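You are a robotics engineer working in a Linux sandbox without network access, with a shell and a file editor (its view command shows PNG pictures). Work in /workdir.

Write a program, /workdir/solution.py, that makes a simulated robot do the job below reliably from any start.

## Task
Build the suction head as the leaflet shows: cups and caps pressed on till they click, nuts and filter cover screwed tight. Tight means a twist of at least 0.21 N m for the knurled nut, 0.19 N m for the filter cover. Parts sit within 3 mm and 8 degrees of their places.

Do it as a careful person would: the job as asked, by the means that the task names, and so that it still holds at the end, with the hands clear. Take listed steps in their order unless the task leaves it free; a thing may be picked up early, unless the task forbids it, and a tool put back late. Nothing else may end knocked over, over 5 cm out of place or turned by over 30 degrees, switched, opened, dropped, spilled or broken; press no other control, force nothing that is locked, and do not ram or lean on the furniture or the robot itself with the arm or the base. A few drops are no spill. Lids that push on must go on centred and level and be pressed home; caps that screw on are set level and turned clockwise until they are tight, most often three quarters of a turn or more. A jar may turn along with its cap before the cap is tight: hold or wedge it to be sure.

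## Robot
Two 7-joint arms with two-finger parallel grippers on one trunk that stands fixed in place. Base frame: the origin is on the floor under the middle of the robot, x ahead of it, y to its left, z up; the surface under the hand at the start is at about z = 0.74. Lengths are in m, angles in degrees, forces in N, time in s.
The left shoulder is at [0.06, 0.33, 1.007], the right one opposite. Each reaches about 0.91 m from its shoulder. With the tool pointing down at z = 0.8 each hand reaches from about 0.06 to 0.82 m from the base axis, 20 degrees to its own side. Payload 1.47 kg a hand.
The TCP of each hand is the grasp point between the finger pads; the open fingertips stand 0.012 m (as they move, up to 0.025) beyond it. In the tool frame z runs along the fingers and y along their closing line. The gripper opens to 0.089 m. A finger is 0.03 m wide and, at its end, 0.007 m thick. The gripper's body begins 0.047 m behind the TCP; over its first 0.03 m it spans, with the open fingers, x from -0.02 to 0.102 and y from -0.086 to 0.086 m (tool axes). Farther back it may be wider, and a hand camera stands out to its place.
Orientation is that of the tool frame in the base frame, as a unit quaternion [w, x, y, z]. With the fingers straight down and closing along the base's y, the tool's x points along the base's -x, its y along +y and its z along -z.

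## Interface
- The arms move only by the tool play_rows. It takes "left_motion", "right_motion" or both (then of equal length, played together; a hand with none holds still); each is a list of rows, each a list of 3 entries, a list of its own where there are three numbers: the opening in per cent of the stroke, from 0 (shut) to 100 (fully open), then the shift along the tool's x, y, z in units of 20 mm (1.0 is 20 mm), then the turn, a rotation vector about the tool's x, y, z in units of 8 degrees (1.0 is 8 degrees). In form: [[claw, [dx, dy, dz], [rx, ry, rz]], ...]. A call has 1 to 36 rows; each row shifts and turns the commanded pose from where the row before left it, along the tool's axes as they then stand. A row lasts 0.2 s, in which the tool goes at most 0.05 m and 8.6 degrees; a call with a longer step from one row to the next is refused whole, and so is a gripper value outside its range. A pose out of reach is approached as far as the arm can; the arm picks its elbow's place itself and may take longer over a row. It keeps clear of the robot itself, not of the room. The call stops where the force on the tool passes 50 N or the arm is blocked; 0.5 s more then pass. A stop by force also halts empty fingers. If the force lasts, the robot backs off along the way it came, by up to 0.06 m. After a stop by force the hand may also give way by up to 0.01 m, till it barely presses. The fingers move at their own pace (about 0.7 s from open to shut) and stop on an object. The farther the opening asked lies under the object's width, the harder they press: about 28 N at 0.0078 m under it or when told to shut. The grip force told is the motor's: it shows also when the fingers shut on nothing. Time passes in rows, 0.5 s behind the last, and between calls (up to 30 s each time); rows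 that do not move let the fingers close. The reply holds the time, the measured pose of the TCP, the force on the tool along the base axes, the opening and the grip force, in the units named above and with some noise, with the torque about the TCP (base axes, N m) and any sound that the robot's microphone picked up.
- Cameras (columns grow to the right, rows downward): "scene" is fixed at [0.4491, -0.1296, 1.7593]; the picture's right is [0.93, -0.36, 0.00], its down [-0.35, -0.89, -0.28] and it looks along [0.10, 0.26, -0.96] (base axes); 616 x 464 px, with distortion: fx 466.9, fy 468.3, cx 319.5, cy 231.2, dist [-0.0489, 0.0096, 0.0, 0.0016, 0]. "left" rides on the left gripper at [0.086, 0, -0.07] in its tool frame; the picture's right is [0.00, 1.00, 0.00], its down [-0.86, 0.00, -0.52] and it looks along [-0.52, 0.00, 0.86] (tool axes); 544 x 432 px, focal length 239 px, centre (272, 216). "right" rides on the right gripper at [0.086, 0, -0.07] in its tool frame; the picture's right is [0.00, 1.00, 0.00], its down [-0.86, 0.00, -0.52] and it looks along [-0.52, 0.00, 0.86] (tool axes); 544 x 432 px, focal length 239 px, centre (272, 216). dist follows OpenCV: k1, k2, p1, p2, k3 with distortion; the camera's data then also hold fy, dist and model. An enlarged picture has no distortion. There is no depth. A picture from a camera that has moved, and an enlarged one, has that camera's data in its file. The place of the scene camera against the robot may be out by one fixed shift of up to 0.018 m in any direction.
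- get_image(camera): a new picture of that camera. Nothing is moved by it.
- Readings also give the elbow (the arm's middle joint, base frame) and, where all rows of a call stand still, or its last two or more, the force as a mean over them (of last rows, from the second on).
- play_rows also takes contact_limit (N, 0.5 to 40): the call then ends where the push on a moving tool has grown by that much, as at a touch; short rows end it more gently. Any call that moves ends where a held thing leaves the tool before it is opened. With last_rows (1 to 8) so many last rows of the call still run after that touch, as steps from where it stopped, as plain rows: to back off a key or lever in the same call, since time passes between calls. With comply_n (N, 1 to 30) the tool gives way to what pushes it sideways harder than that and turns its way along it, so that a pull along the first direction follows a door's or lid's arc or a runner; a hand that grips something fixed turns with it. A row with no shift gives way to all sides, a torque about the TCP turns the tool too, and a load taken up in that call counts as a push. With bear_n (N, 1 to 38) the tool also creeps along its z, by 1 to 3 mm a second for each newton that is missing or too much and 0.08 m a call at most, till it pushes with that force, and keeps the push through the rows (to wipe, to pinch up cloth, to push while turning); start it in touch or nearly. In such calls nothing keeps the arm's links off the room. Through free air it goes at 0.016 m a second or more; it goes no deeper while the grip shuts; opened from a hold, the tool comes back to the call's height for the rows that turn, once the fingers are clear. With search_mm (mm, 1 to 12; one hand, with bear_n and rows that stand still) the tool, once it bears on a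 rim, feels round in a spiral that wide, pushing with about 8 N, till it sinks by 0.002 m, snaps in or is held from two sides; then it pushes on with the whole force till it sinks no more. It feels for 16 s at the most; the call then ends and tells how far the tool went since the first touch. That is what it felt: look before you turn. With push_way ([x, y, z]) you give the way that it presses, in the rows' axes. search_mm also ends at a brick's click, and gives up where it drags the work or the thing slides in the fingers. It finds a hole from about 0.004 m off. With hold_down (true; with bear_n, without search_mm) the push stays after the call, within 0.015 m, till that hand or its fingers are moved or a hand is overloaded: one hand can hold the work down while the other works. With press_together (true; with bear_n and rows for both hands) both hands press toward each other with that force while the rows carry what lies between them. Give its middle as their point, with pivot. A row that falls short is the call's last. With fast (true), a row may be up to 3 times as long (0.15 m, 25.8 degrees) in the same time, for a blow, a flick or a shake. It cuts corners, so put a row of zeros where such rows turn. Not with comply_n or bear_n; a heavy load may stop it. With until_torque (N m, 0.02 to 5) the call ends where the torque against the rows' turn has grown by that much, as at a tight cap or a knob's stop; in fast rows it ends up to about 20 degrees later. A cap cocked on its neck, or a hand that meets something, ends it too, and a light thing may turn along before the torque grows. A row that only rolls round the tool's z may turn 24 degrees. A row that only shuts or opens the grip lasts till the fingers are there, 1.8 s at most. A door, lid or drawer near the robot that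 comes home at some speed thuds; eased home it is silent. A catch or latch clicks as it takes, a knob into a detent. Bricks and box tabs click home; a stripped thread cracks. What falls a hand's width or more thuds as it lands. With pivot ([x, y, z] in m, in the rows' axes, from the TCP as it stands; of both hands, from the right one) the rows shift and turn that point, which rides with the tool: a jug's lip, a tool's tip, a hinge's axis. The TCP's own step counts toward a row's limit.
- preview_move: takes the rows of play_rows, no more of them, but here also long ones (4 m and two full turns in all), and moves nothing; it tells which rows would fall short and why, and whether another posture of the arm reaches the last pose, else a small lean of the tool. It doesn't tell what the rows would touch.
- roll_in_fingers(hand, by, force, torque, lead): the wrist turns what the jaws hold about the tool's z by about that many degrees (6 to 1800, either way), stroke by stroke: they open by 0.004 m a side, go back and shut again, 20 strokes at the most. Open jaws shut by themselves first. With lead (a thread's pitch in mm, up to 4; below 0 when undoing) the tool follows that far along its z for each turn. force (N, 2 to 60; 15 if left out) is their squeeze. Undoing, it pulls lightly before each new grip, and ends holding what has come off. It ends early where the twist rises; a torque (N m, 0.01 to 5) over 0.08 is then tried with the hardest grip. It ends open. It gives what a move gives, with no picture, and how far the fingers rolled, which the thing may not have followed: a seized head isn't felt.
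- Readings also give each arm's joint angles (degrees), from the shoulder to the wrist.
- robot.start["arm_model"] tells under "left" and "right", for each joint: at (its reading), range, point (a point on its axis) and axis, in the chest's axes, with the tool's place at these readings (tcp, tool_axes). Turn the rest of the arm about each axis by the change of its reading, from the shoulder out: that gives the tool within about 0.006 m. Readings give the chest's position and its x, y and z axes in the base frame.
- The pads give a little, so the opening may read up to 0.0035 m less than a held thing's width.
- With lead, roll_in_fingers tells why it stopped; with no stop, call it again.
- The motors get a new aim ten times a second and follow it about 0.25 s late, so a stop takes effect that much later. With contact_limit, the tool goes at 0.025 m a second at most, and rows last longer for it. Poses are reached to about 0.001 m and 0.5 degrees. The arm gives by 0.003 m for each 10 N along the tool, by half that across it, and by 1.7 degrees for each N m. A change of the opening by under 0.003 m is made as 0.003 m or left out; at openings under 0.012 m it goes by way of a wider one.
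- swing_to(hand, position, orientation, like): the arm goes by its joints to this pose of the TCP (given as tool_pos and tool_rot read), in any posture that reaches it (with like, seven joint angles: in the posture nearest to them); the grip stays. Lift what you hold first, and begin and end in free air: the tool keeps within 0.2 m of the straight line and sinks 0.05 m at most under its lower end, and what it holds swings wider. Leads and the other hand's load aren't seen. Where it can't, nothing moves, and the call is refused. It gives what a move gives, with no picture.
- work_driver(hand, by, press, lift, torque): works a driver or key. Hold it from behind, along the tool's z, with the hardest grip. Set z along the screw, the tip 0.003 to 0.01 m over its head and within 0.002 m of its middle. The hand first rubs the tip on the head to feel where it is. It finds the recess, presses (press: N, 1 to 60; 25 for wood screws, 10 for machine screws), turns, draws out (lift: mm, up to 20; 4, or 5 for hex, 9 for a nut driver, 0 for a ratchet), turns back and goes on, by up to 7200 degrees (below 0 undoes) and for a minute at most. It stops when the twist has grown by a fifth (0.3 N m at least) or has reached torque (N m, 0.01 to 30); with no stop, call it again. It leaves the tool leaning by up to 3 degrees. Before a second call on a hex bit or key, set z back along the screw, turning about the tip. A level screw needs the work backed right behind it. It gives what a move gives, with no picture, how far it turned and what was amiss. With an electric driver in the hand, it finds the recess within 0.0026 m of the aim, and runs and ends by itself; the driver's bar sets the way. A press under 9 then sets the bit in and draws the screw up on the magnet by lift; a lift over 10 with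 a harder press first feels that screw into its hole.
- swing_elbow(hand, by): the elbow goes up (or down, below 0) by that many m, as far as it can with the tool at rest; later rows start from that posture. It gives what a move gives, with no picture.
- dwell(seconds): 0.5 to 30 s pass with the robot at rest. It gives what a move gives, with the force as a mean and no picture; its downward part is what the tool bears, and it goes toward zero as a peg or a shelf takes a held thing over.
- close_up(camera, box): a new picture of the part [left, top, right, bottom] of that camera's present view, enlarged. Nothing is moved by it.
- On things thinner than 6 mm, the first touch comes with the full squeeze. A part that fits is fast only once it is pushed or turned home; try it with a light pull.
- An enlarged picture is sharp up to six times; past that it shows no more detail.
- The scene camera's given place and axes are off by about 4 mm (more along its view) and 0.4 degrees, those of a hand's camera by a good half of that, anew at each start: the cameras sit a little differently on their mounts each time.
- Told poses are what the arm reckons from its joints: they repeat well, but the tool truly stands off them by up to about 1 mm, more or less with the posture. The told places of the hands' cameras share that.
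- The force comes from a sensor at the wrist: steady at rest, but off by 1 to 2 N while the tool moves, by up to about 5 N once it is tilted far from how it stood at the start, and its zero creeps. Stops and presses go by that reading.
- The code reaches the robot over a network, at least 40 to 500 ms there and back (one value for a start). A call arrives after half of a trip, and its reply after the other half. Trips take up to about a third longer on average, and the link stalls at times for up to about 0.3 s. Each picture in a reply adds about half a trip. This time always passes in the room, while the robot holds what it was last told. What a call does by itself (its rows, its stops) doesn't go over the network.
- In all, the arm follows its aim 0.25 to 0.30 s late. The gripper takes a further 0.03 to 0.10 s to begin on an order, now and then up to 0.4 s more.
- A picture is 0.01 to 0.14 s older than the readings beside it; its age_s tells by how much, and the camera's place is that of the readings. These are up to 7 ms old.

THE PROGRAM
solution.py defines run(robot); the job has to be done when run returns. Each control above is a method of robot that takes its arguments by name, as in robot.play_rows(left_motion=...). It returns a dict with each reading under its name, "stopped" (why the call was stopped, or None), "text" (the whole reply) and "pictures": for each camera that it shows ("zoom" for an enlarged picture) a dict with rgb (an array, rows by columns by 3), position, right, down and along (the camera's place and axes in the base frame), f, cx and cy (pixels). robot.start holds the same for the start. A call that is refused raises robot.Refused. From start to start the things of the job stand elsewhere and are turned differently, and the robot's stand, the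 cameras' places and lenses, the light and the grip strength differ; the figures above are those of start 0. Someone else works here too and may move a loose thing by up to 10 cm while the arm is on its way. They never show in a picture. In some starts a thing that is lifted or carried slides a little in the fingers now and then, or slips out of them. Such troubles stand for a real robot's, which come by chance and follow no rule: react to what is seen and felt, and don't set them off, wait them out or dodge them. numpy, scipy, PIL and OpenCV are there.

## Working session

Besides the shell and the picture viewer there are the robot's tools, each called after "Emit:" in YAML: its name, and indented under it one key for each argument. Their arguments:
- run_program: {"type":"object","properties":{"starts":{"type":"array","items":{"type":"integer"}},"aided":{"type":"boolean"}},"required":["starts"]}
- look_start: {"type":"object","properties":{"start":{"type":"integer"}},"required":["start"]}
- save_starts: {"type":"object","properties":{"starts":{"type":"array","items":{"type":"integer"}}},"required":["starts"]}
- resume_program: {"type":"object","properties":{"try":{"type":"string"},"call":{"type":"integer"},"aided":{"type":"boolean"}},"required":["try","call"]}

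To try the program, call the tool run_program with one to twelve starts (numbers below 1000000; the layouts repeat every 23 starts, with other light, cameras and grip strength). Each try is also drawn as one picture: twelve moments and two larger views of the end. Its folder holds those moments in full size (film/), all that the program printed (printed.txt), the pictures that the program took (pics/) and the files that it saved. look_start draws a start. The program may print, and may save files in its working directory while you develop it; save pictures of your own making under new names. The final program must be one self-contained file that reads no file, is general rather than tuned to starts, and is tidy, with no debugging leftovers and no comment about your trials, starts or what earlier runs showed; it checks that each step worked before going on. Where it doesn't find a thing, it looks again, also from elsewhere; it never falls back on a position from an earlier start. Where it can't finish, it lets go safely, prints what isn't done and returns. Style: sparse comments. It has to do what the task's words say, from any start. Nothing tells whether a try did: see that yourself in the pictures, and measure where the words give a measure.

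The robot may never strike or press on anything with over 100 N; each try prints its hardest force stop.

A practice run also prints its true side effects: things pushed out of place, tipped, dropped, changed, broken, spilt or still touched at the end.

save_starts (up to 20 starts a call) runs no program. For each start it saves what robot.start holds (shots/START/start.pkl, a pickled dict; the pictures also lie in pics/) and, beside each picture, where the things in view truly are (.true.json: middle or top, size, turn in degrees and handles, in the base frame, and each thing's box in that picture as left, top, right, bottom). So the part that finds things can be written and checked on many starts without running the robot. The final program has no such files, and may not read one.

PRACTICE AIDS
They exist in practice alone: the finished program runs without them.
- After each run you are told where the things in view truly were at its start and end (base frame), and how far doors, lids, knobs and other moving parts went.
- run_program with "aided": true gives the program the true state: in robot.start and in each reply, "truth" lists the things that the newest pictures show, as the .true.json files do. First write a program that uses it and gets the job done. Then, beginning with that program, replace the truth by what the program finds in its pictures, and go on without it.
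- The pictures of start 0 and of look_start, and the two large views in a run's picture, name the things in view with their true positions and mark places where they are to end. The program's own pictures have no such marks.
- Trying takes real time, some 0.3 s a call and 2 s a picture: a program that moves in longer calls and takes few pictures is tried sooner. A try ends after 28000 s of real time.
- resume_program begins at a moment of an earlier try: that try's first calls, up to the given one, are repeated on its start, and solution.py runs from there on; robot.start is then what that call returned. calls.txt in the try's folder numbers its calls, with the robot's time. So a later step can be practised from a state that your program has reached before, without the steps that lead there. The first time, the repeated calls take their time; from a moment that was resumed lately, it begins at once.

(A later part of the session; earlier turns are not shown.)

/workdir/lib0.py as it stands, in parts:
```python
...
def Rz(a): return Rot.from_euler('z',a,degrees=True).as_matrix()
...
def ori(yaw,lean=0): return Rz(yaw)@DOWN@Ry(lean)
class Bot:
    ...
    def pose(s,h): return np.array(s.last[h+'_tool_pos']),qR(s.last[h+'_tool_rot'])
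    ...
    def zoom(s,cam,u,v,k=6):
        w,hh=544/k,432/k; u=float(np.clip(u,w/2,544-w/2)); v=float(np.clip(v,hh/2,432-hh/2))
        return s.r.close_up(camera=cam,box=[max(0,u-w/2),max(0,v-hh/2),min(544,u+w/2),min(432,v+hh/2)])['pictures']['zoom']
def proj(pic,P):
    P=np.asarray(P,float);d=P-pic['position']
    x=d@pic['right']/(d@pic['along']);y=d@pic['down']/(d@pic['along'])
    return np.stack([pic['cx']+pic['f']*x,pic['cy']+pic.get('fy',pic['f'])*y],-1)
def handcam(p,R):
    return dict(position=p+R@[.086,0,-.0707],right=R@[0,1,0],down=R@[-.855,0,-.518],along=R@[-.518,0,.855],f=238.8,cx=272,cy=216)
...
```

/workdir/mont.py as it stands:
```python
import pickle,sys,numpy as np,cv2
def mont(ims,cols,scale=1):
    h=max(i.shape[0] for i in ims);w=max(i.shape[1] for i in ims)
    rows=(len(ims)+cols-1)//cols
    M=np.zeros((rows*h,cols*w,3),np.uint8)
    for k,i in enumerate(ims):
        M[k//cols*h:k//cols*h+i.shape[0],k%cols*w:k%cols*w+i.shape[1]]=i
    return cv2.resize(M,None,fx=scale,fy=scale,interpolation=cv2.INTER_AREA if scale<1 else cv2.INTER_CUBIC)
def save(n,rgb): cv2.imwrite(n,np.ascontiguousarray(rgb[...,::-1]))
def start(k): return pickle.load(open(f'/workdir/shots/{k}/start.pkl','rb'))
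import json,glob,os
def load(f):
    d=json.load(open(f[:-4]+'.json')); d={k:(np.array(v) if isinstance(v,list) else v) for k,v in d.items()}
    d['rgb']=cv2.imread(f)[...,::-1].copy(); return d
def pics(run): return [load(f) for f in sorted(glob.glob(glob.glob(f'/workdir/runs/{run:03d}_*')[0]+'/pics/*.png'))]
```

View /workdir/view/a.png

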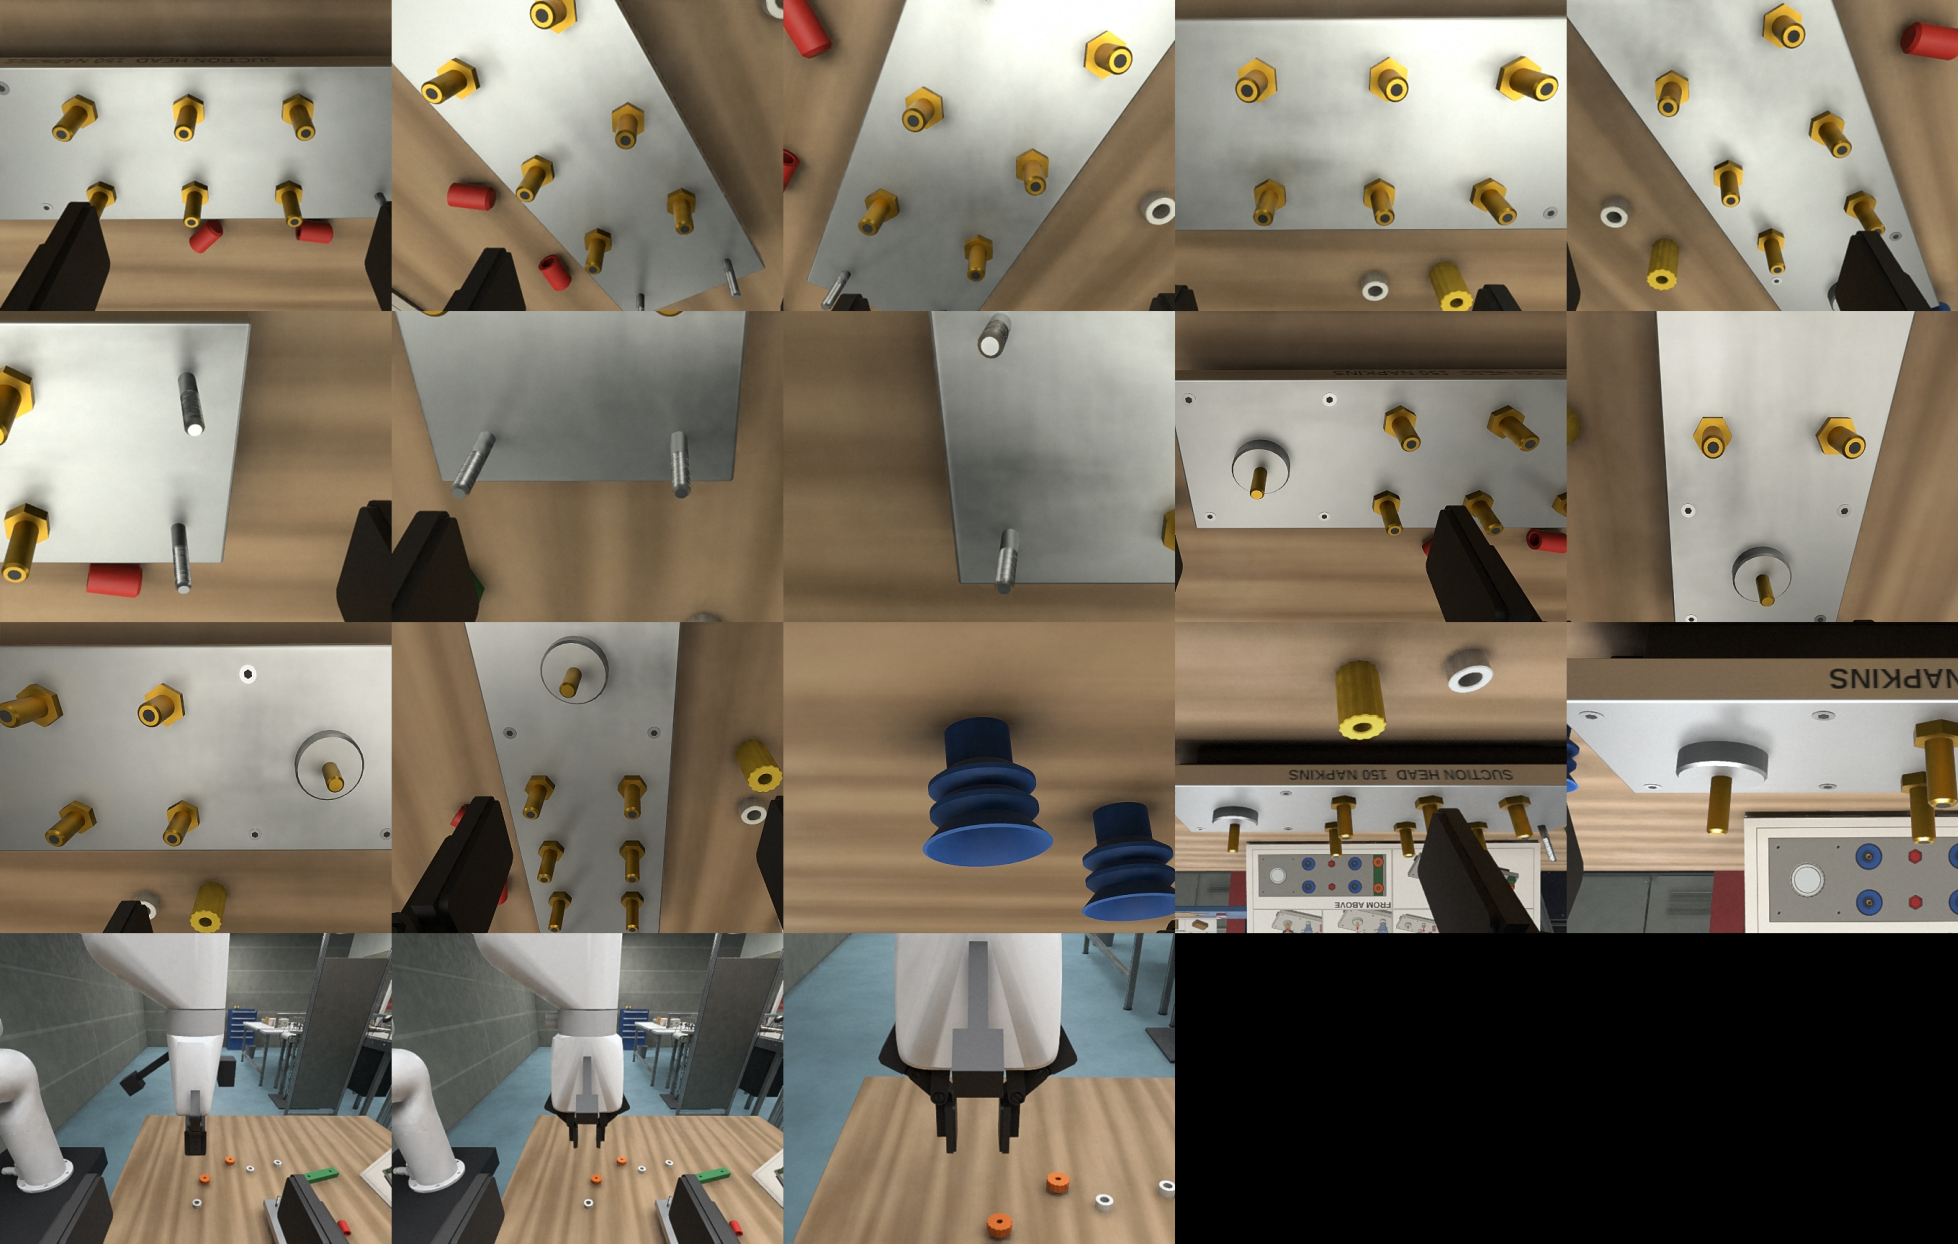

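```bash
cd /workdir; cat > ba0.py <<'E'
from mont import *
from lib0 import *
from scipy.optimize import least_squares
from scipy import ndimage as ndi
def ray(pic,u,v):
    d=pic['along']+np.multiply.outer((np.asarray(u)-pic['cx'])/pic['f'],pic['right'])+np.multiply.outer((np.asarray(v)-pic['cy'])/pic['f'],pic['down']); return d
def hit(pic,u,v,z):
    d=ray(pic,u,v); return pic['position']+d*((z-pic['position'][2])/d[...,2])[...,None]
def bores(pic):
    im=cv2.GaussianBlur(pic['rgb'].astype(np.float32),(0,0),.7)+4
    y=(np.minimum(im[...,0],im[...,1]*1.3)-im[...,2])/im.max(2)
    m=y>0.4; holes=ndi.binary_fill_holes(m)&~m
    lab,n=ndi.label(holes); out=[]
    for i,sl in enumerate(ndi.find_objects(lab)):
        mm=lab==i+1; a=mm.sum()
        if a<25 or a>2500: continue
        ring=ndi.binary_dilation(mm,iterations=3)&~ndi.binary_dilation(mm,iterations=1)
        if im[mm].mean()>0.9*im[...,0][ring].mean(): continue
        v,u=np.nonzero(mm); out.append((u.mean(),v.mean(),a))
    return np.array(out)
if __name__=='__main__':
  P=pics(5)[3:]
  for grp in (P[:8],P[8:12]):
    obs=[]
    for k,p in enumerate(grp):
        for u,v,a in bores(p):
            w=hit(p,u,v,.805); j=np.round((w[1]-.092)/.06); i=int(w[0]>.645)
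            if abs(j)<2 and abs(w[0]-.645)<.05: obs.append((k,i*3+int(j)+1,u,v,a)); 
    def cam(p,x):
        M=np.c_[p['right'],p['down'],p['along']]; M2=M@Rot.from_rotvec(x[:3]).as_matrix()
        return dict(p,position=p['position']+M@x[3:6],right=M2[:,0],down=M2[:,1],along=M2[:,2])
    def res(x):
        N=x[8:].reshape(6,3); r=[(proj(cam(grp[k],x),N[j])+x[6]-[u,v]) for k,j,u,v,a in obs]
        return np.r_[np.ravel(r),x[:3]/.004*.3,x[3:6]/.002*.3,x[6]*.1,x[7]]
    x0=np.r_[np.zeros(8),np.ravel([[.615+.06*i,.092+.06*j,.805] for i in (0,1) for j in (-1,0,1)])]
    s=least_squares(res,x0,loss='soft_l1',f_scale=.5); x=s.x
    print(len(obs),np.degrees(x[:3]),x[3:6]*1000,x[6],'\n',x[8:].reshape(6,3)); print(np.round(s.fun[:2*len(obs)],1))
    print([round(2*np.sqrt(a/np.pi)*((x[8:].reshape(6,3)[j]-grp[k]['position'])@grp[k]['along'])/grp[k]['f']*1000,1) for k,j,u,v,a in obs])
    pickle.dump((x,[cam(p,x) for p in grp]),open('cal%d.pkl'%len(grp),'wb'))
E
python3 ba0.py
```

```text
28 [0.0648 0.0707 0.0727] [-1.8755 -1.2549 -0.5215] 0.24080328650629776 
 [[0.6195 0.015  0.8054]
 [0.6194 0.0751 0.8055]
 [0.6193 0.1351 0.8055]
 [0.6794 0.0151 0.8057]
 [0.6794 0.0752 0.8056]
 [0.6793 0.1351 0.8057]]
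[-0.1  0.3 -0.1  0.3  0.1  0.3 -0.1  0.2 -0.2  0.1  0.2 -0.2  0.2  0.   0.1 -0.3  0.2 -0.2 -0.  -0.5  0.2 -0.6  0.   0.1  0.1  0.2  0.1  0.2  0.   0.2  0.
  0.1  0.1 -0.  -0.1 -0.4 -0.4 -0.3 -0.2 -0.4 -0.3 -0.2 -0.1 -0.3  0.1  0.3 -0.2  0.1  0.1  0.2 -0.   0.1  0.1  0.2 -0.  -0. ]
[np.float64(3.4), np.float64(3.8), np.float64(3.3), np.float64(2.8), np.float64(2.8), np.float64(4.2), np.float64(3.8), np.float64(3.9), np.float64(3.5), np.float64(3.8), np.float64(3.5), np.float64(4.2), np.float64(4.2), np.float64(3.8), np.float64(4.1), np.float64(3.8), np.float64(4.1), np.float64(4.0), np.float64(4.0), np.float64(3.7), np.float64(3.6), np.float64(3.6), np.float64(4.0), np.float64(3.6), np.float64(3.6), np.float64(3.0), np.float64(2.8), np.float64(3.4)]
14 [ 0.307  -0.0035  0.033 ] [-1.8951 -0.006  -0.0267] -2.106876065565511 
 [[ 0.6199  0.0129  0.807 ]
 [ 0.6198  0.0706  0.8071]
 [ 0.1057 -0.7808 -0.5176]
 [ 0.6776  0.0131  0.8071]
 [ 0.6776  0.0708  0.8071]
 [ 3.5046  0.6309  2.3264]]
[ -0.    0.1   0.    0.1 -94.2   0.8   0.    0.1  -0.   -0.1   0.1   0.   -0.   -0.5   0.    0.1  -0.1   0.1  -0.1   0.    0.3   0.    0.3  -0.2   0.   -0.1
   0.1  -0.1]
[np.float64(3.9), np.float64(3.5), np.float64(4.9), np.float64(3.4), np.float64(3.0), np.float64(3.9), np.float64(4.0), np.float64(4.0), np.float64(3.8), np.float64(3.6), np.float64(3.3), np.float64(3.4), np.float64(2.9), np.float64(3.0)]
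```

```bash
cd /workdir; cat > ov.py <<'E'
from ba0 import *
def cam(p,x):
    M=np.c_[p['right'],p['down'],p['along']]; M2=M@Rot.from_rotvec(x[:3]).as_matrix()
    return dict(p,position=p['position']+M@x[3:6],right=M2[:,0],down=M2[:,1],along=M2[:,2])
def circ(c,r,n=48):
    a=np.linspace(0,2*np.pi,n); return np.array(c)+r*np.c_[np.cos(a),np.sin(a),0*a]
def draw(p,curves,k=2,crop=None):
    im=cv2.resize(p['rgb'],None,fx=k,fy=k,interpolation=cv2.INTER_CUBIC)
    for c in curves:
        for u,v in (proj(p,c)+0)*k-.5: 
            if 0<=u<im.shape[1]-1 and 0<=v<im.shape[0]-1: im[int(round(v)),int(round(u))]=(255,0,255)
    return im
xl=pickle.load(open('cal8.pkl','rb'))[0]
xr=np.array([np.radians(.1),0,0,-.0019,0,0])
E
python3 - <<'E'
from ov import *
P=pics(5)[3:]; Q=pics(4)[3:]; S=pics(6)[3:]
def tri(obs):
    A=np.zeros((3,3));b=np.zeros(3)
    for p,u,v in obs:
        d=ray(p,u,v);d/=np.linalg.norm(d);M=np.eye(3)-np.outer(d,d);A+=M;b+=M@p['position']
    X=np.linalg.solve(A,b); return X,[np.round(proj(p,X)-[u,v],1) for p,u,v in obs]
L=[cam(p,xl) for p in P[:8]]
s=1/.72
print('stud near tip',tri([(L[5],195*s,(429-311)*s),(L[6],(459-391.7)*s,(493-311)*s),(L[7],(1003-783.4)*s,(588-311)*s)]))
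print('stud near tip',tri([(L[5],195*s,(429-311)*s),(L[6],(681-391.7)*s,(493-311)*s),(L[7],(1003-783.4)*s,(588-311)*s)]))
print('stud far tip',tri([(L[5],184*s,(589-311)*s),(L[6],(459-391.7)*s,(493-311)*s),(L[7],(989-783.4)*s,(346-311)*s)]))
print('corner',tri([(L[5],251*s,(323-311)*s),(L[6],(733-391.7)*s,(480-311)*s),(L[7],(960-783.4)*s,(583-311)*s)]))
print('corner',tri([(L[5],222*s,(562-311)*s),(L[6],(443-391.7)*s,(480-311)*s)]))
R=[cam(p,xr) for p in P[8:12]]
print('pin',tri([(R[0],(1257-1175)*s,(494-311)*s),(R[1],(1767-1566.7)*s,(601-311)*s),(R[2],336*s,(784-622)*s),(R[3],(567-391.7)*s,(690-622)*s)]))
for p,u,v in [(R[0],(1197-1175)*s,(527-311)*s),(R[0],(1330-1175)*s,(400-311)*s),(R[0],(1189-1175)*s,(400-311)*s)]: print(hit(p,u,v,.778))
E
```

```text
stud near tip (array([0.6397, 0.1888, 0.8214]), [array([-31.7, 133.2]), array([187.6,  17.7]), array([ 24.1, -66.8])])
stud near tip (array([0.6151, 0.1952, 0.8084]), [array([ 0.2, -0. ]), array([-0.2, -0.1]), array([0. , 0.2])])
stud far tip (array([0.683 , 0.1953, 0.8084]), [array([-0.3, -0.8]), array([-1.1,  0.5]), array([-0.3,  0.6])])
corner (array([0.5947, 0.2142, 0.7783]), [array([-1. , -1.2]), array([-1.6,  0.1]), array([-0.7,  1. ])])
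corner (array([0.703 , 0.2147, 0.7781]), [array([-0.5, -0.9]), array([-0.8,  1. ])])
pin (array([ 0.6491, -0.0641,  0.809 ]), [array([1. , 0.1]), array([ 2.3, -0.1]), array([1.6, 0.1]), array([ 2.9, -0.2])])
[ 0.7029 -0.1123  0.778 ]
[ 0.6091 -0.0256  0.778 ]
[ 0.6091 -0.1021  0.778 ]
```

```bash
cd /workdir; python3 - <<'E'
from ov import *
P=pics(5)[3:]; Q=pics(4)[3:]; S=pics(6)[3:]
c=np.array([.6494,.0751,0])
def rev(xy,prof): return [circ([xy[0],xy[1],z],r,60) for r,z in prof]
def plate():
    cv=[]
    for i in(-1,1):
        for j in (-1,0,1): cv+=rev(c[:2]+[.03*i,.06*j],[(.0023,.8055),(.0038,.8055),(.005,.8043),(.005,.784),(.0098,.784),(.0098,.778)])
        cv+=rev(c[:2]+[.034*i,.12],[(.002,.8084),(.003,.8074),(.003,.778)])
    cv+=rev(c[:2]+[0,-.14],[(.003,.809),(.004,.808),(.004,.786),(.018,.786),(.018,.778)])
    return cv
ims=[draw(cam(Q[1],xl),plate()),draw(cam(Q[3],xl),plate()),draw(cam(Q[12],xr),plate()),draw(cam(Q[13],xr),plate())]
save('view/a.png',mont(ims,2,.9))
nut=rev([.474,.305],[(.014,.74),(.014,.756),(.003,.757),(.004,.757)])
ring=rev([.454,.229],[(.01,.74),(.01,.752),(.006,.752)])
cup=lambda xy:rev(xy,[(.01,.74),(.01,.752),(.015,.756),(.015,.764),(.017,.774)])
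cover=rev([.559,-.188],[(.023,.74),(.023,.754),(.02,.79),(.017,.793)])
fil=rev([.532,.014],[(.0115,.74),(.0115,.774),(.005,.774)])
ims=[draw(cam(Q[6],xl),nut),draw(cam(Q[7],xl),ring),draw(cam(Q[9],xr),cup([.431,-.212])),draw(cam(Q[10],xr),cover),draw(cam(Q[11],xr),fil),draw(cam(P[12],xr),cup([.7,-.253]))]
save('view/b.png',mont(ims,3,.6))
E
```

```text
(no output)
```

View /workdir/view/a.png

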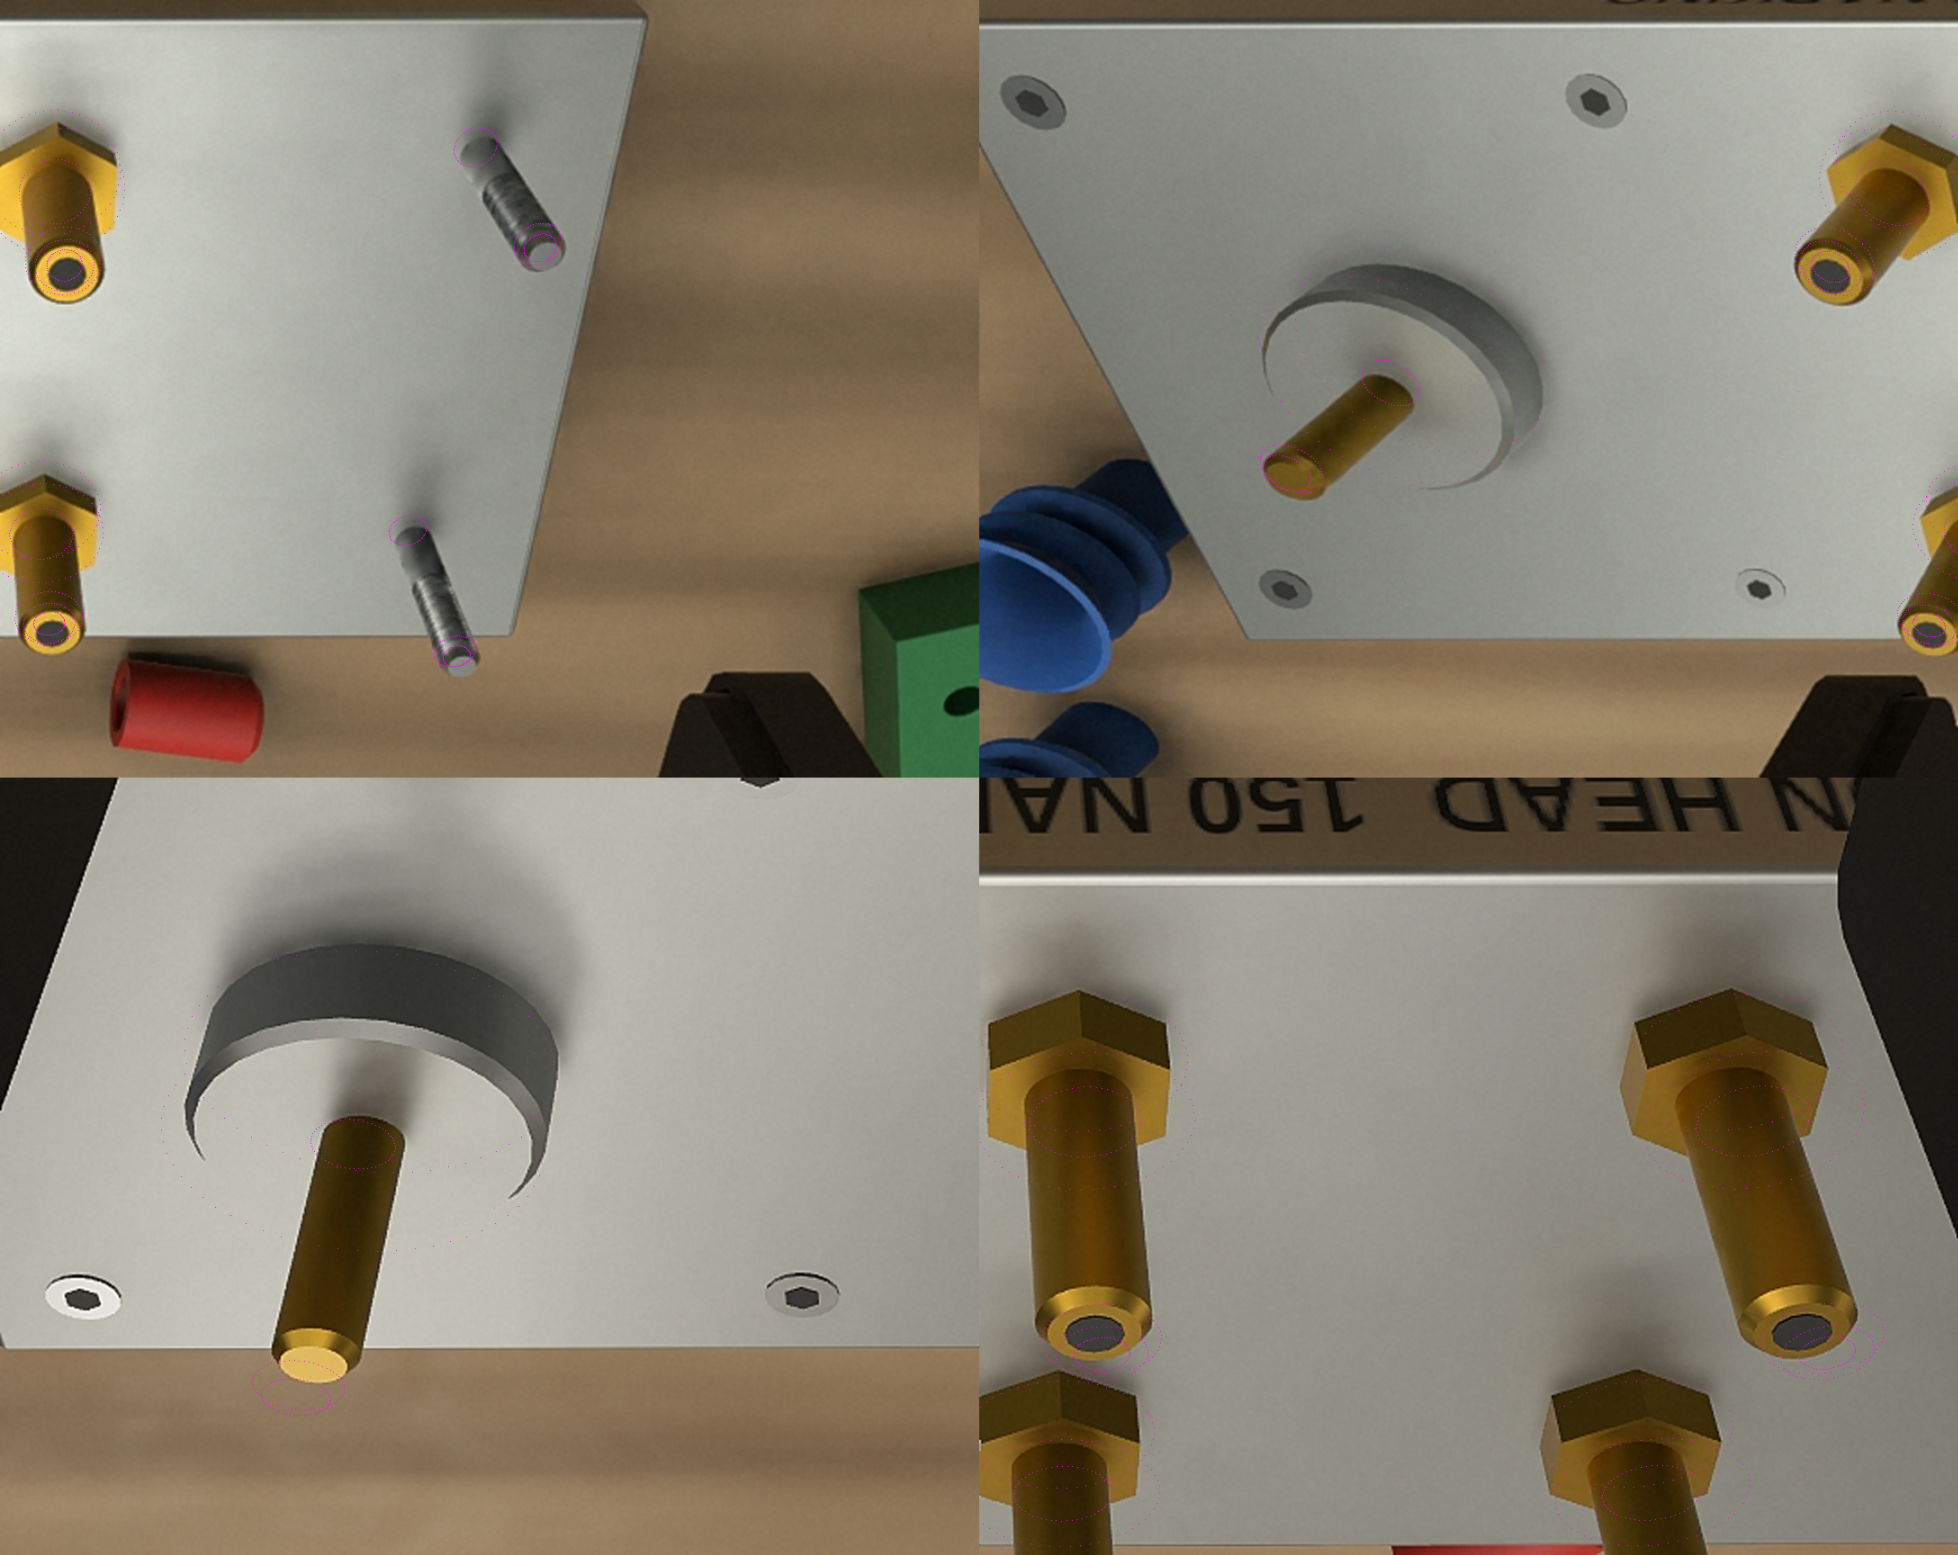

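View /workdir/view/b.png

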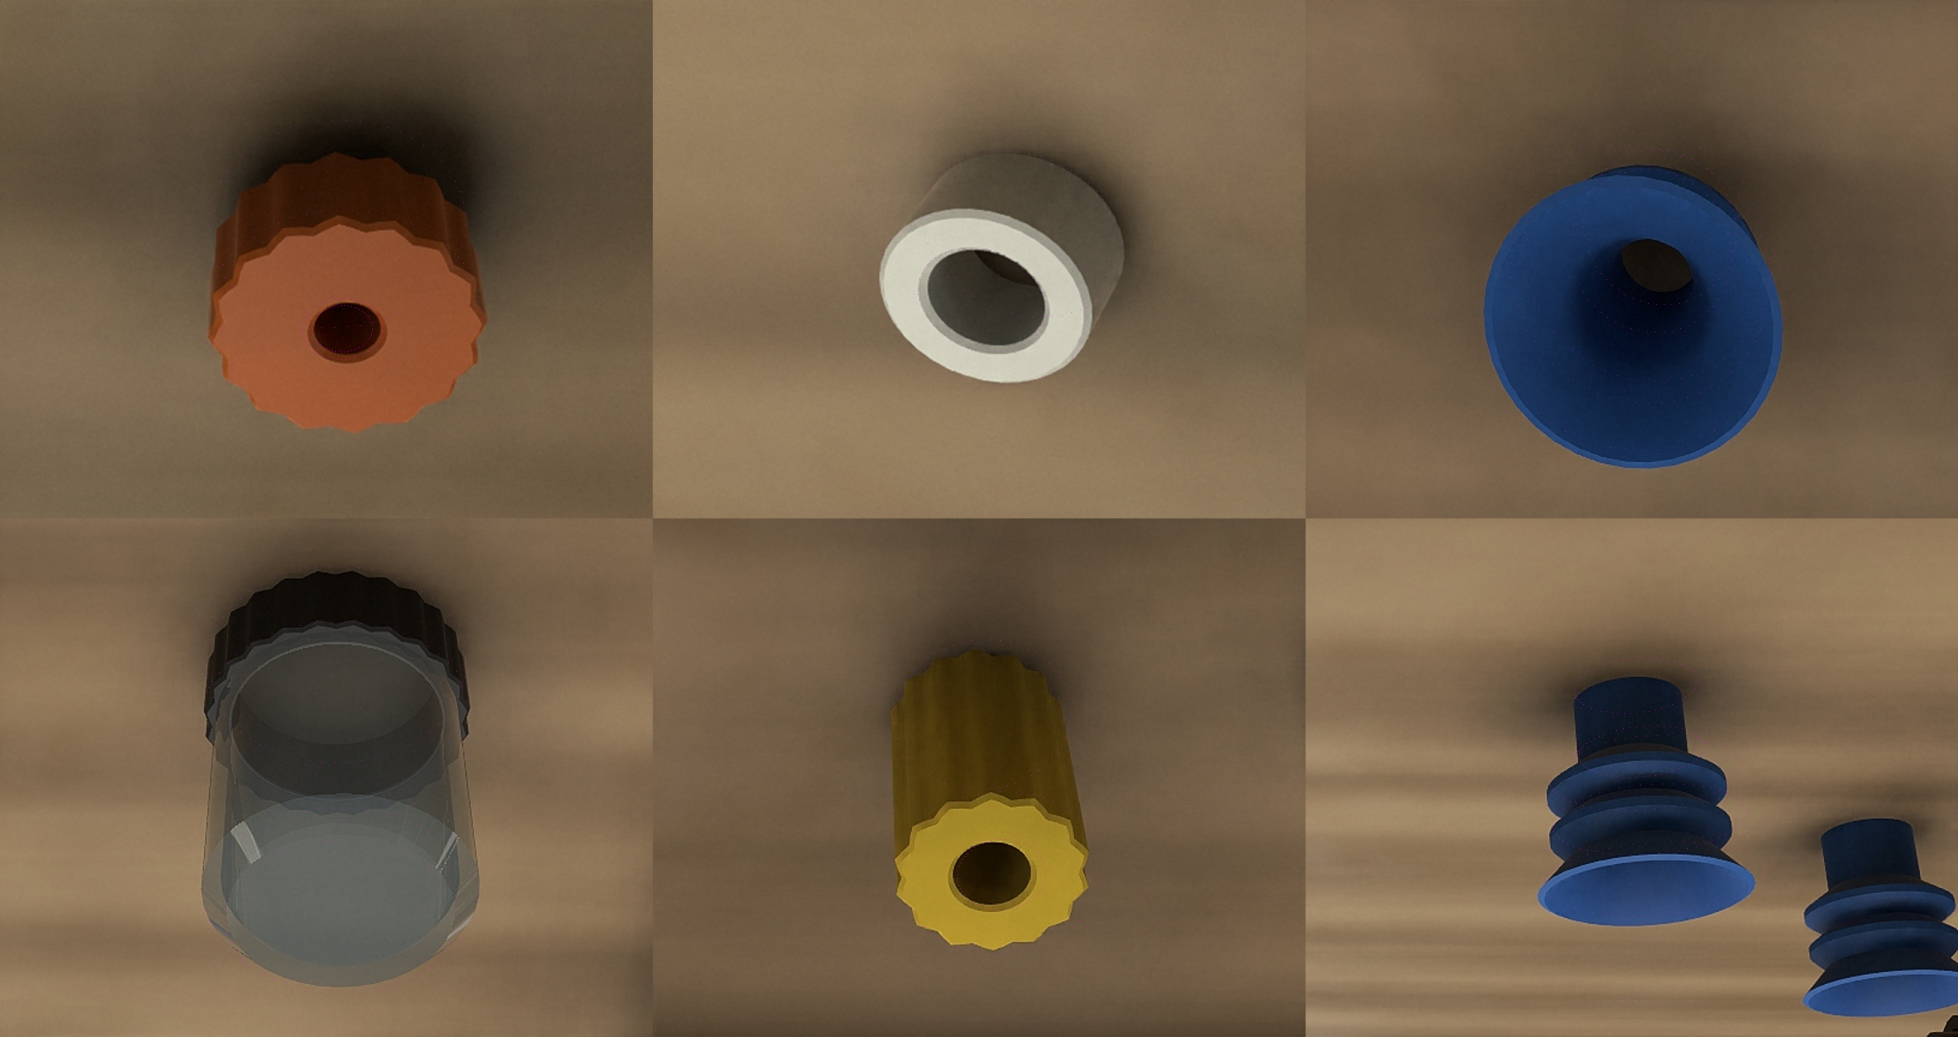

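```bash
cd /workdir; python3 - <<'E'
from ov import *
P=pics(5)[3:]
G=np.array([[.03*i,.06*j,0] for i in (-1,1) for j in (-1,0,1)])
for grp in (P[:8],P[8:12]):
    obs=[]
    for k,p in enumerate(grp):
        for u,v,a in bores(p):
            w=hit(p,u,v,.805); d=np.linalg.norm(G[:,:2]+[.6494,.0751]-w[:2],axis=1)
            if d.min()<.008: obs.append((k,d.argmin(),u,v))
    def res(x):
        N=G@Rz(x[9]).T+x[6:9]; return np.r_[np.ravel([(proj(cam(grp[k],x),N[j])-[u+.5,v+.5]) for k,j,u,v in obs]),x[:3]/.004*.3,x[3:6]/.002*.3]
    s=least_squares(res,np.r_[np.zeros(6),.6494,.0751,.805,0],loss='soft_l1',f_scale=.5);x=s.x
    print(np.degrees(x[:3]),x[3:6]*1e3,x[6:],np.std(s.fun))
E
cat >> lib0.py <<'E'
import re
def extra(r):
    return [l for l in r['text'].split('\n') if not re.match(r'(time_s|left_|right_|chest|.* joints allow)',l)]
class Arm:
    def __init__(s,b,h): s.b=b; s.h=h; s.aim=b.pose(h); s.claw=100
    def show(s,tag,r):
        s.b.last=r; h=s.h; p,R=s.b.pose(h)
        print(tag,'t%.0f'%r['time_s'],p,'d',np.round((p-s.aim[0])*1e3,1),'F',r[h+'_ft_force'],'T',r[h+'_torque'],'gap',r[h+'_finger_gap'],r[h+'_finger_force'],extra(r))
        return r
    def swing(s,p,R):
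        import io,contextlib
        with contextlib.redirect_stdout(io.StringIO()) as o: r=swing(s.b,s.h,p,R)
        if r is None: print(o.getvalue()); raise SystemExit
        s.aim=(np.array(p,float),R); s.show('swing',r)
    def move(s,p,R=None,step=.03,claw=None,tag='move',**k):
        p0,R0=s.aim; p=np.array(p,float); R=R0 if R is None else R
        if claw is not None: s.claw=claw
        w=Rot.from_matrix(R0.T@R).as_rotvec()
        n=max(1,int(np.ceil(max(np.linalg.norm(p-p0)/step,np.degrees(np.linalg.norm(w))/8))))
        rows=[[float(s.claw),((R0@Rot.from_rotvec(w*i/n).as_matrix()).T@(p-p0)/n/.02).tolist(),(np.degrees(w)/n/8).tolist()] for i in range(n)]
        r=s.b.r.play_rows(**{s.h+'_motion':rows},**k); s.aim=(p,R); s.show(tag,r)
        if r['stopped']: s.aim=s.b.pose(s.h)
        return r
    def by(s,dz,**k): return s.move(s.aim[0]+[0,0,dz],**k)
    def grip(s,gap):
        s.claw=gap/.0888*100; return s.show('grip',s.b.r.play_rows(**{s.h+'_motion':[[s.claw,[0,0,0],[0,0,0]]]}))
    def bear(s,f,n=8,**k):
        r=s.show('bear',s.b.r.play_rows(**{s.h+'_motion':[[s.claw,[0,0,0],[0,0,0]]]*n},bear_n=f,**k)); s.aim=s.b.pose(s.h); return r
    def roll(s,**k):
        r=s.show('roll',s.b.r.roll_in_fingers(hand=s.h,**k)); s.aim=s.b.pose(s.h); s.claw=r[s.h+'_finger_gap']/.0888*100; return r
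    def see(s,P,k=4):
        u,v=proj(handcam(*s.b.pose(s.h)),P); return s.b.zoom(s.h,u,v,k)
    def held(s,k=3):
        p,R=s.b.pose(s.h); return s.see(p+R@[0,0,.02],k)
    def pick(s,xy,z,yaw,w):
        s.swing([*xy,.85],ori(yaw)); s.move([*xy,z+.02],claw=(w+.016)/.0888*100); s.move([*xy,z],contact_limit=5); s.grip(0); s.move([*xy,.86]); s.held()
E
cat > e4.py <<'E'
def run(robot):
    b=Bot(robot); L=Arm(b,'left'); c=np.array([.6494,.0751])
    L.pick([.772,.322],.767,17,.024)
    t=c+[0,.12]
    L.swing([*t,.86],ori(0)); L.move([*t,.84]); L.held(2); L.move([*t,.803],contact_limit=5,step=.005); L.bear(6); L.grip(.04); L.by(.05)
    for xy,sx in (([.474,.305],-1),([.548,.381],1)):
        L.pick(xy,.769,90,.028)
        t=c+[.034*sx,.12]
        L.swing([*t,.86],ori(90)); L.move([*t,.842]); L.held(); L.move([*t,.82],contact_limit=3,step=.004); 
        L.bear(5)
        r=L.roll(by=1800,torque=.3,lead=1.0); print(r.keys())
        if sx>0: L.roll(by=1800,torque=.3,lead=1.0)
        L.by(.05); L.see([*t,.8])
    L.pick([.454,.229],.767,90,.02)
    t=c+[-.03,.06]
    L.swing([*t,.86],ori(90)); L.move([*t,.838]); L.held(); L.move([*t,.805],contact_limit=4,step=.005); L.grip(.032); L.by(.05); L.see([*t,.8])
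E
cat lib0.py e4.py > solution.py
```

```text
[0.1285 0.0677 0.0379] [-2.1066 -1.0245 -0.8942] [0.6494 0.0751 0.8061 0.134 ] 0.24168755792951652
[0.2049 0.0283 0.0489] [-1.4953 -2.8075 -1.4778] [0.6499 0.075  0.8011 0.0782] 0.21553058914744716
```

Emit:
run_program:
  starts: [0]

```text
start 0: the program ran to its end; ended at 258 s after 55 calls; force stops 0; side effects: none; picture: runs/007_start0/film.png
truly, at the start (base frame, m): spacer ring middle [0.68, 0.375, 0.746], turned -156.0 degrees; spacer ring middle [0.522, 0.067, 0.746], turned 0.0 degrees; spacer ring middle [0.598, 0.348, 0.746], turned 52.0 degrees; spacer ring middle [0.454, 0.229, 0.746], turned -74.0 degrees; stop bar middle [0.772, 0.322, 0.748], turned -73.0 degrees; air filter middle [0.532, 0.014, 0.757], turned -126.0 degrees; suction cup middle [0.761, -0.192, 0.757], turned -7.0 degrees; suction cup middle [0.431, -0.212, 0.757], turned -97.0 degrees; suction cup middle [0.7, -0.253, 0.757], turned -95.0 degrees; suction cup middle [0.702, -0.158, 0.757], turned -28.0 degrees; blanking cap middle [0.752, 0.078, 0.748], turned 141.0 degrees; knurled nut middle [0.474, 0.305, 0.748], turned 139.0 degrees; blanking cap middle [0.748, 0.167, 0.748], turned 80.0 degrees; knurled nut middle [0.548, 0.381, 0.748], turned 133.0 degrees; filter cover middle [0.559, -0.188, 0.766], turned -22.0 degrees
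truly, at the end (base frame, m): spacer ring middle [0.68, 0.375, 0.746], turned -156.0 degrees; spacer ring middle [0.522, 0.067, 0.746], turned 0.0 degrees; spacer ring middle [0.598, 0.348, 0.746], turned 52.0 degrees; spacer ring middle [0.62, 0.135, 0.789], turned -71.0 degrees; stop bar middle [0.65, 0.195, 0.786], turned -90.0 degrees; air filter middle [0.532, 0.014, 0.757], turned -126.0 degrees; suction cup middle [0.761, -0.192, 0.757], turned -7.0 degrees; suction cup middle [0.431, -0.212, 0.757], turned -97.0 degrees; suction cup middle [0.7, -0.253, 0.757], turned -95.0 degrees; suction cup middle [0.702, -0.158, 0.757], turned -28.0 degrees; blanking cap middle [0.752, 0.078, 0.748], turned 141.0 degrees; knurled nut middle [0.616, 0.195, 0.806], turned -154.0 degrees; blanking cap middle [0.748, 0.167, 0.748], turned 80.0 degrees; knurled nut middle [0.684, 0.195, 0.803], turned 35.0 degrees; filter cover middle [0.559, -0.188, 0.766], turned -22.0 degrees; suction head leaflet middle [0.984, 0.123, 0.873], turned -89.0 degrees
t113 [0.6837 0.1943 0.8291] d [ 0.3 -0.8  9.1] F [-0.3, -0.5, 0.6] T [0.1, -0.04, -0.02] gap 0.0272 28.0 ["stopped in row 5 (left hand): the force on the tool changed by as much as was asked; the commanded pose now lies on the row's line, as far along as the tool got"]
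bear t116 [0.6837 0.1943 0.8291] d [0. 0. 0.] F [-2.8, 0.3, 4.9] T [0.09, 0.06, -0.03] gap 0.0272 28.3 []
roll t177 [0.684  0.1944 0.8276] d [ 0.3  0.1 -1.5] F [-0.1, -0.4, 0.0] T [0.07, -0.03, -0.01] gap 0.0413 0.1 ['fingers rolled: 990.0', 'strokes: 7']
dict_keys(['stopped', 'text', 'time_s', 'left_tool_pos', 'left_tool_rot', 'left_ft_force', 'left_mean force', 'left_torque', 'left_finger_gap', 'left_finger_force', 'left_joint angles', 'left_elbow', 'right_tool_pos', 'right_tool_rot', 'right_ft_force', 'right_mean force', 'right_torque', 'right_finger_gap', 'right_finger_force', 'right_joint angles', 'right_elbow', 'chest position', 'chest axes', 'fingers rolled', 'strokes', 'pictures'])
roll t238 [0.6842 0.1957 0.8257] d [ 0.2  1.3 -1.9] F [0.0, -0.5, 0.1] T [0.1, -0.02, 0.0] gap 0.0413 0.3 ['fingers rolled: 910.0', 'strokes: 6']
move t239 [0.6833 0.195  0.8756] d [-0.9 -0.7 -0.1] F [-0.1, -0.6, -0.1] T [0.11, -0.03, 0.0] gap 0.0413 0.0 []
swing t242 [0.4539 0.2292 0.8499] d [-0.1  0.2 -0.1] F [-0.1, -0.5, 0.3] T [0.1, -0.02, -0.02] gap 0.0413 0.0 []
move t244 [0.4538 0.2289 0.7868] d [-0.2 -0.1 -0.2] F [0.0, -0.6, 0.2] T [0.11, 0.0, -0.01] gap 0.0365 0.0 []
move t245 [0.4541 0.2284 0.7669] d [ 0.1 -0.6 -0.1] F [0.0, -0.5, 0.1] T [0.1, -0.01, 0.0] gap 0.0365 0.1 []
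grip t247 [0.4542 0.2283 0.7673] d [ 0.2 -0.7  0.3] F [0.1, -0.5, 0.4] T [0.1, 0.0, 0.0] gap 0.0192 28.2 []
move t248 [0.454  0.2284 0.86  ] d [ 0.  -0.6  0. ] F [0.0, -0.5, -0.1] T [0.1, -0.01, -0.01] gap 0.0192 27.8 []
swing t251 [0.6193 0.1359 0.8606] d [-0.1  0.8  0.6] F [0.0, -0.7, 0.0] T [0.14, -0.01, -0.01] gap 0.0192 27.7 []
move t253 [0.6198 0.1345 0.8385] d [ 0.4 -0.6  0.5] F [-0.2, -0.2, 0.0] T [0.06, -0.03, -0.01] gap 0.0192 28.1 []
move t255 [0.6199 0.1346 0.81  ] d [ 0.5 -0.5  5. ] F [0.2, -0.8, 0.6] T [0.09, -0.02, 0.0] gap 0.0189 28.4 ["stopped in row 7 (left hand): the force on the tool changed by as much as was asked; the commanded pose now lies on the row's line, as far along as the tool got"]
grip t257 [0.6198 0.1347 0.8099] d [-0.1  0.1 -0.1] F [-0.1, -0.5, 0.3] T [0.1, -0.02, 0.0] gap 0.032 0.1 []
move t258 [0.6195 0.1354 0.8591] d [-0.4  0.8 -0.9] F [0.1, -0.9, -0.3] T [0.15, 0.0, -0.01] gap 0.032 0.2 []
```

```bash
cd /workdir; head -33 runs/007_start0/printed.txt | cut -c1-330; python3 -c "
from mont import *
p=pics(7)[3:]
save('view/a.png',mont([v['rgb'] for v in p],4,0.7))
"
```

```text
swing t3 [0.7717 0.3228 0.8503] d [-0.3  0.8  0.3] F [0.1, 0.2, 0.2] T [0.02, 0.0, -0.01] gap 0.0888 0.1 []
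move t4 [0.772  0.3218 0.787 ] d [ 0.  -0.2  0. ] F [-0.1, -0.3, -0.3] T [0.05, -0.01, -0.01] gap 0.0403 0.1 []
move t6 [0.7714 0.322  0.7661] d [-0.6  0.  -0.9] F [0.3, -0.4, 0.0] T [0.06, 0.04, 0.0] gap 0.04 0.1 []
grip t7 [0.7715 0.322  0.7666] d [-0.5  0.  -0.4] F [0.2, -0.3, 0.0] T [0.04, 0.01, 0.0] gap 0.024 27.9 []
move t9 [0.7719 0.322  0.8596] d [-0.1  0.  -0.4] F [0.1, -0.3, -0.1] T [0.04, 0.02, 0.01] gap 0.024 27.7 []
swing t11 [0.6492 0.1947 0.8602] d [-0.2 -0.4  0.2] F [-0.1, -0.3, -0.4] T [0.04, -0.02, 0.01] gap 0.024 28.2 []
move t12 [0.6494 0.1955 0.84  ] d [0.  0.4 0. ] F [-0.1, -0.3, -0.6] T [0.04, -0.01, 0.0] gap 0.024 27.2 []
move t15 [0.6497 0.1955 0.8047] d [0.3 0.4 1.7] F [0.8, -0.5, 1.9] T [0.04, 0.07, 0.01] gap 0.024 28.6 []
bear t18 [0.65   0.1954 0.8047] d [0.6 0.3 1.7] F [-0.9, -0.1, 5.0] T [0.04, 0.03, 0.0] gap 0.024 28.6 []
grip t20 [0.6499 0.1955 0.8046] d [-0.1  0.1 -0.1] F [0.0, -0.3, 0.0] T [0.05, 0.0, 0.0] gap 0.04 0.1 []
move t21 [0.6492 0.1953 0.851 ] d [-0.8 -0.1 -3.7] F [-0.1, -0.2, -0.4] T [0.03, -0.02, 0.0] gap 0.04 0.0 []
swing t23 [0.4737 0.3052 0.8505] d [-0.3  0.2  0.5] F [0.1, -0.3, -0.1] T [0.06, 0.01, 0.0] gap 0.04 0.1 []
move t24 [0.4739 0.3051 0.7892] d [-0.1  0.1  0.2] F [0.1, -0.3, 0.0] T [0.04, 0.01, -0.01] gap 0.044 0.1 []
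move t26 [0.4741 0.3053 0.7693] d [0.1 0.3 0.3] F [0.1, -0.2, 0.3] T [0.03, 0.01, 0.0] gap 0.044 0.1 []
grip t27 [0.474  0.3053 0.7694] d [0.  0.3 0.4] F [0.1, -0.3, 0.2] T [0.04, 0.01, 0.0] gap 0.0275 27.6 []
move t29 [0.4736 0.3051 0.8599] d [-0.4  0.1 -0.1] F [0.0, -0.2, -0.3] T [0.04, 0.0, 0.0] gap 0.0275 27.5 []
swing t31 [0.6152 0.1944 0.8602] d [-0.2 -0.7  0.2] F [-0.1, -0.3, 0.0] T [0.04, -0.02, -0.01] gap 0.0275 28.0 []
move t32 [0.6153 0.1955 0.8418] d [-0.1  0.4 -0.2] F [-0.1, -0.4, 0.0] T [0.06, -0.01, 0.0] gap 0.0275 28.2 []
move t34 [0.6157 0.1954 0.829 ] d [0.3 0.3 9. ] F [0.8, -0.3, 0.2] T [0.04, 0.01, 0.01] gap 0.0272 27.7 ["stopped in row 6 (left hand): the force on the tool changed by as much as was asked; the commanded pose now lies on the row's line, as far along as the tool got"]
bear t37 [0.6158 0.1953 0.829 ] d [ 0.1 -0.1  0. ] F [-1.8, 0.2, 5.0] T [0.08, 0.11, 0.02] gap 0.0272 27.8 []
roll t97 [0.6164 0.1948 0.8273] d [ 0.6 -0.5 -1.7] F [0.0, -0.5, 0.2] T [0.09, -0.01, -0.01] gap 0.0413 0.1 ['fingers rolled: 1010.0', 'strokes: 7']
dict_keys(['stopped', 'text', 'time_s', 'left_tool_pos', 'left_tool_rot', 'left_ft_force', 'left_mean force', 'left_torque', 'left_finger_gap', 'left_finger_force', 'left_joint angles', 'left_elbow', 'right_tool_pos', 'right_tool_rot', 'right_ft_force', 'right_mean force', 'right_torque', 'right_finger_gap', 'right_finger_force'
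move t99 [0.6165 0.1947 0.8767] d [ 0.1 -0.1 -0.6] F [-0.2, -0.4, 0.1] T [0.07, -0.04, 0.0] gap 0.0413 0.0 []
swing t102 [0.5488 0.3808 0.8498] d [ 0.8 -0.2 -0.2] F [0.0, -0.3, -0.1] T [0.07, -0.01, 0.0] gap 0.0413 0.1 []
move t104 [0.5485 0.381  0.7892] d [0.5 0.  0.2] F [0.1, -0.5, 0.4] T [0.09, 0.0, 0.01] gap 0.0445 0.0 []
move t105 [0.5481 0.3808 0.7693] d [ 0.1 -0.2  0.3] F [-0.2, -0.5, 0.3] T [0.08, -0.04, 0.0] gap 0.0445 0.1 []
grip t106 [0.548  0.3808 0.7694] d [ 0.  -0.2  0.4] F [-0.1, -0.5, 0.2] T [0.08, -0.03, 0.0] gap 0.0272 28.5 []
move t108 [0.5475 0.3803 0.8605] d [-0.5 -0.7  0.5] F [0.0, -0.4, -0.2] T [0.08, 0.0, 0.0] gap 0.0272 27.4 []
swing t110 [0.6845 0.194  0.8601] d [ 1.1 -1.1  0.1] F [-0.2, -0.4, -0.2] T [0.07, -0.03, 0.0] gap 0.0272 27.5 []
move t111 [0.6834 0.1947 0.8424] d [ 0.  -0.4  0.4] F [-0.2, -0.4, -0.1] T [0.07, -0.02, 0.0] gap 0.0272 27.7 []
move t113 [0.6837 0.1943 0.8291] d [ 0.3 -0.8  9.1] F [-0.3, -0.5, 0.6] T [0.1, -0.04, -0.02] gap 0.0272 28.0 ["stopped in row 5 (left hand): the force on the tool changed by as much as was asked; the commanded pose now lies on the row's line, as far along as the tool got"]
bear t116 [0.6837 0.1943 0.8291] d [0. 0. 0.] F [-2.8, 0.3, 4.9] T [0.09, 0.06, -0.03] gap 0.0272 28.3 []
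roll t177 [0.684  0.1944 0.8276] d [ 0.3  0.1 -1.5] F [-0.1, -0.4, 0.0] T [0.07, -0.03, -0.01] gap 0.0413 0.1 ['fingers rolled: 990.0', 'strokes: 7']
```

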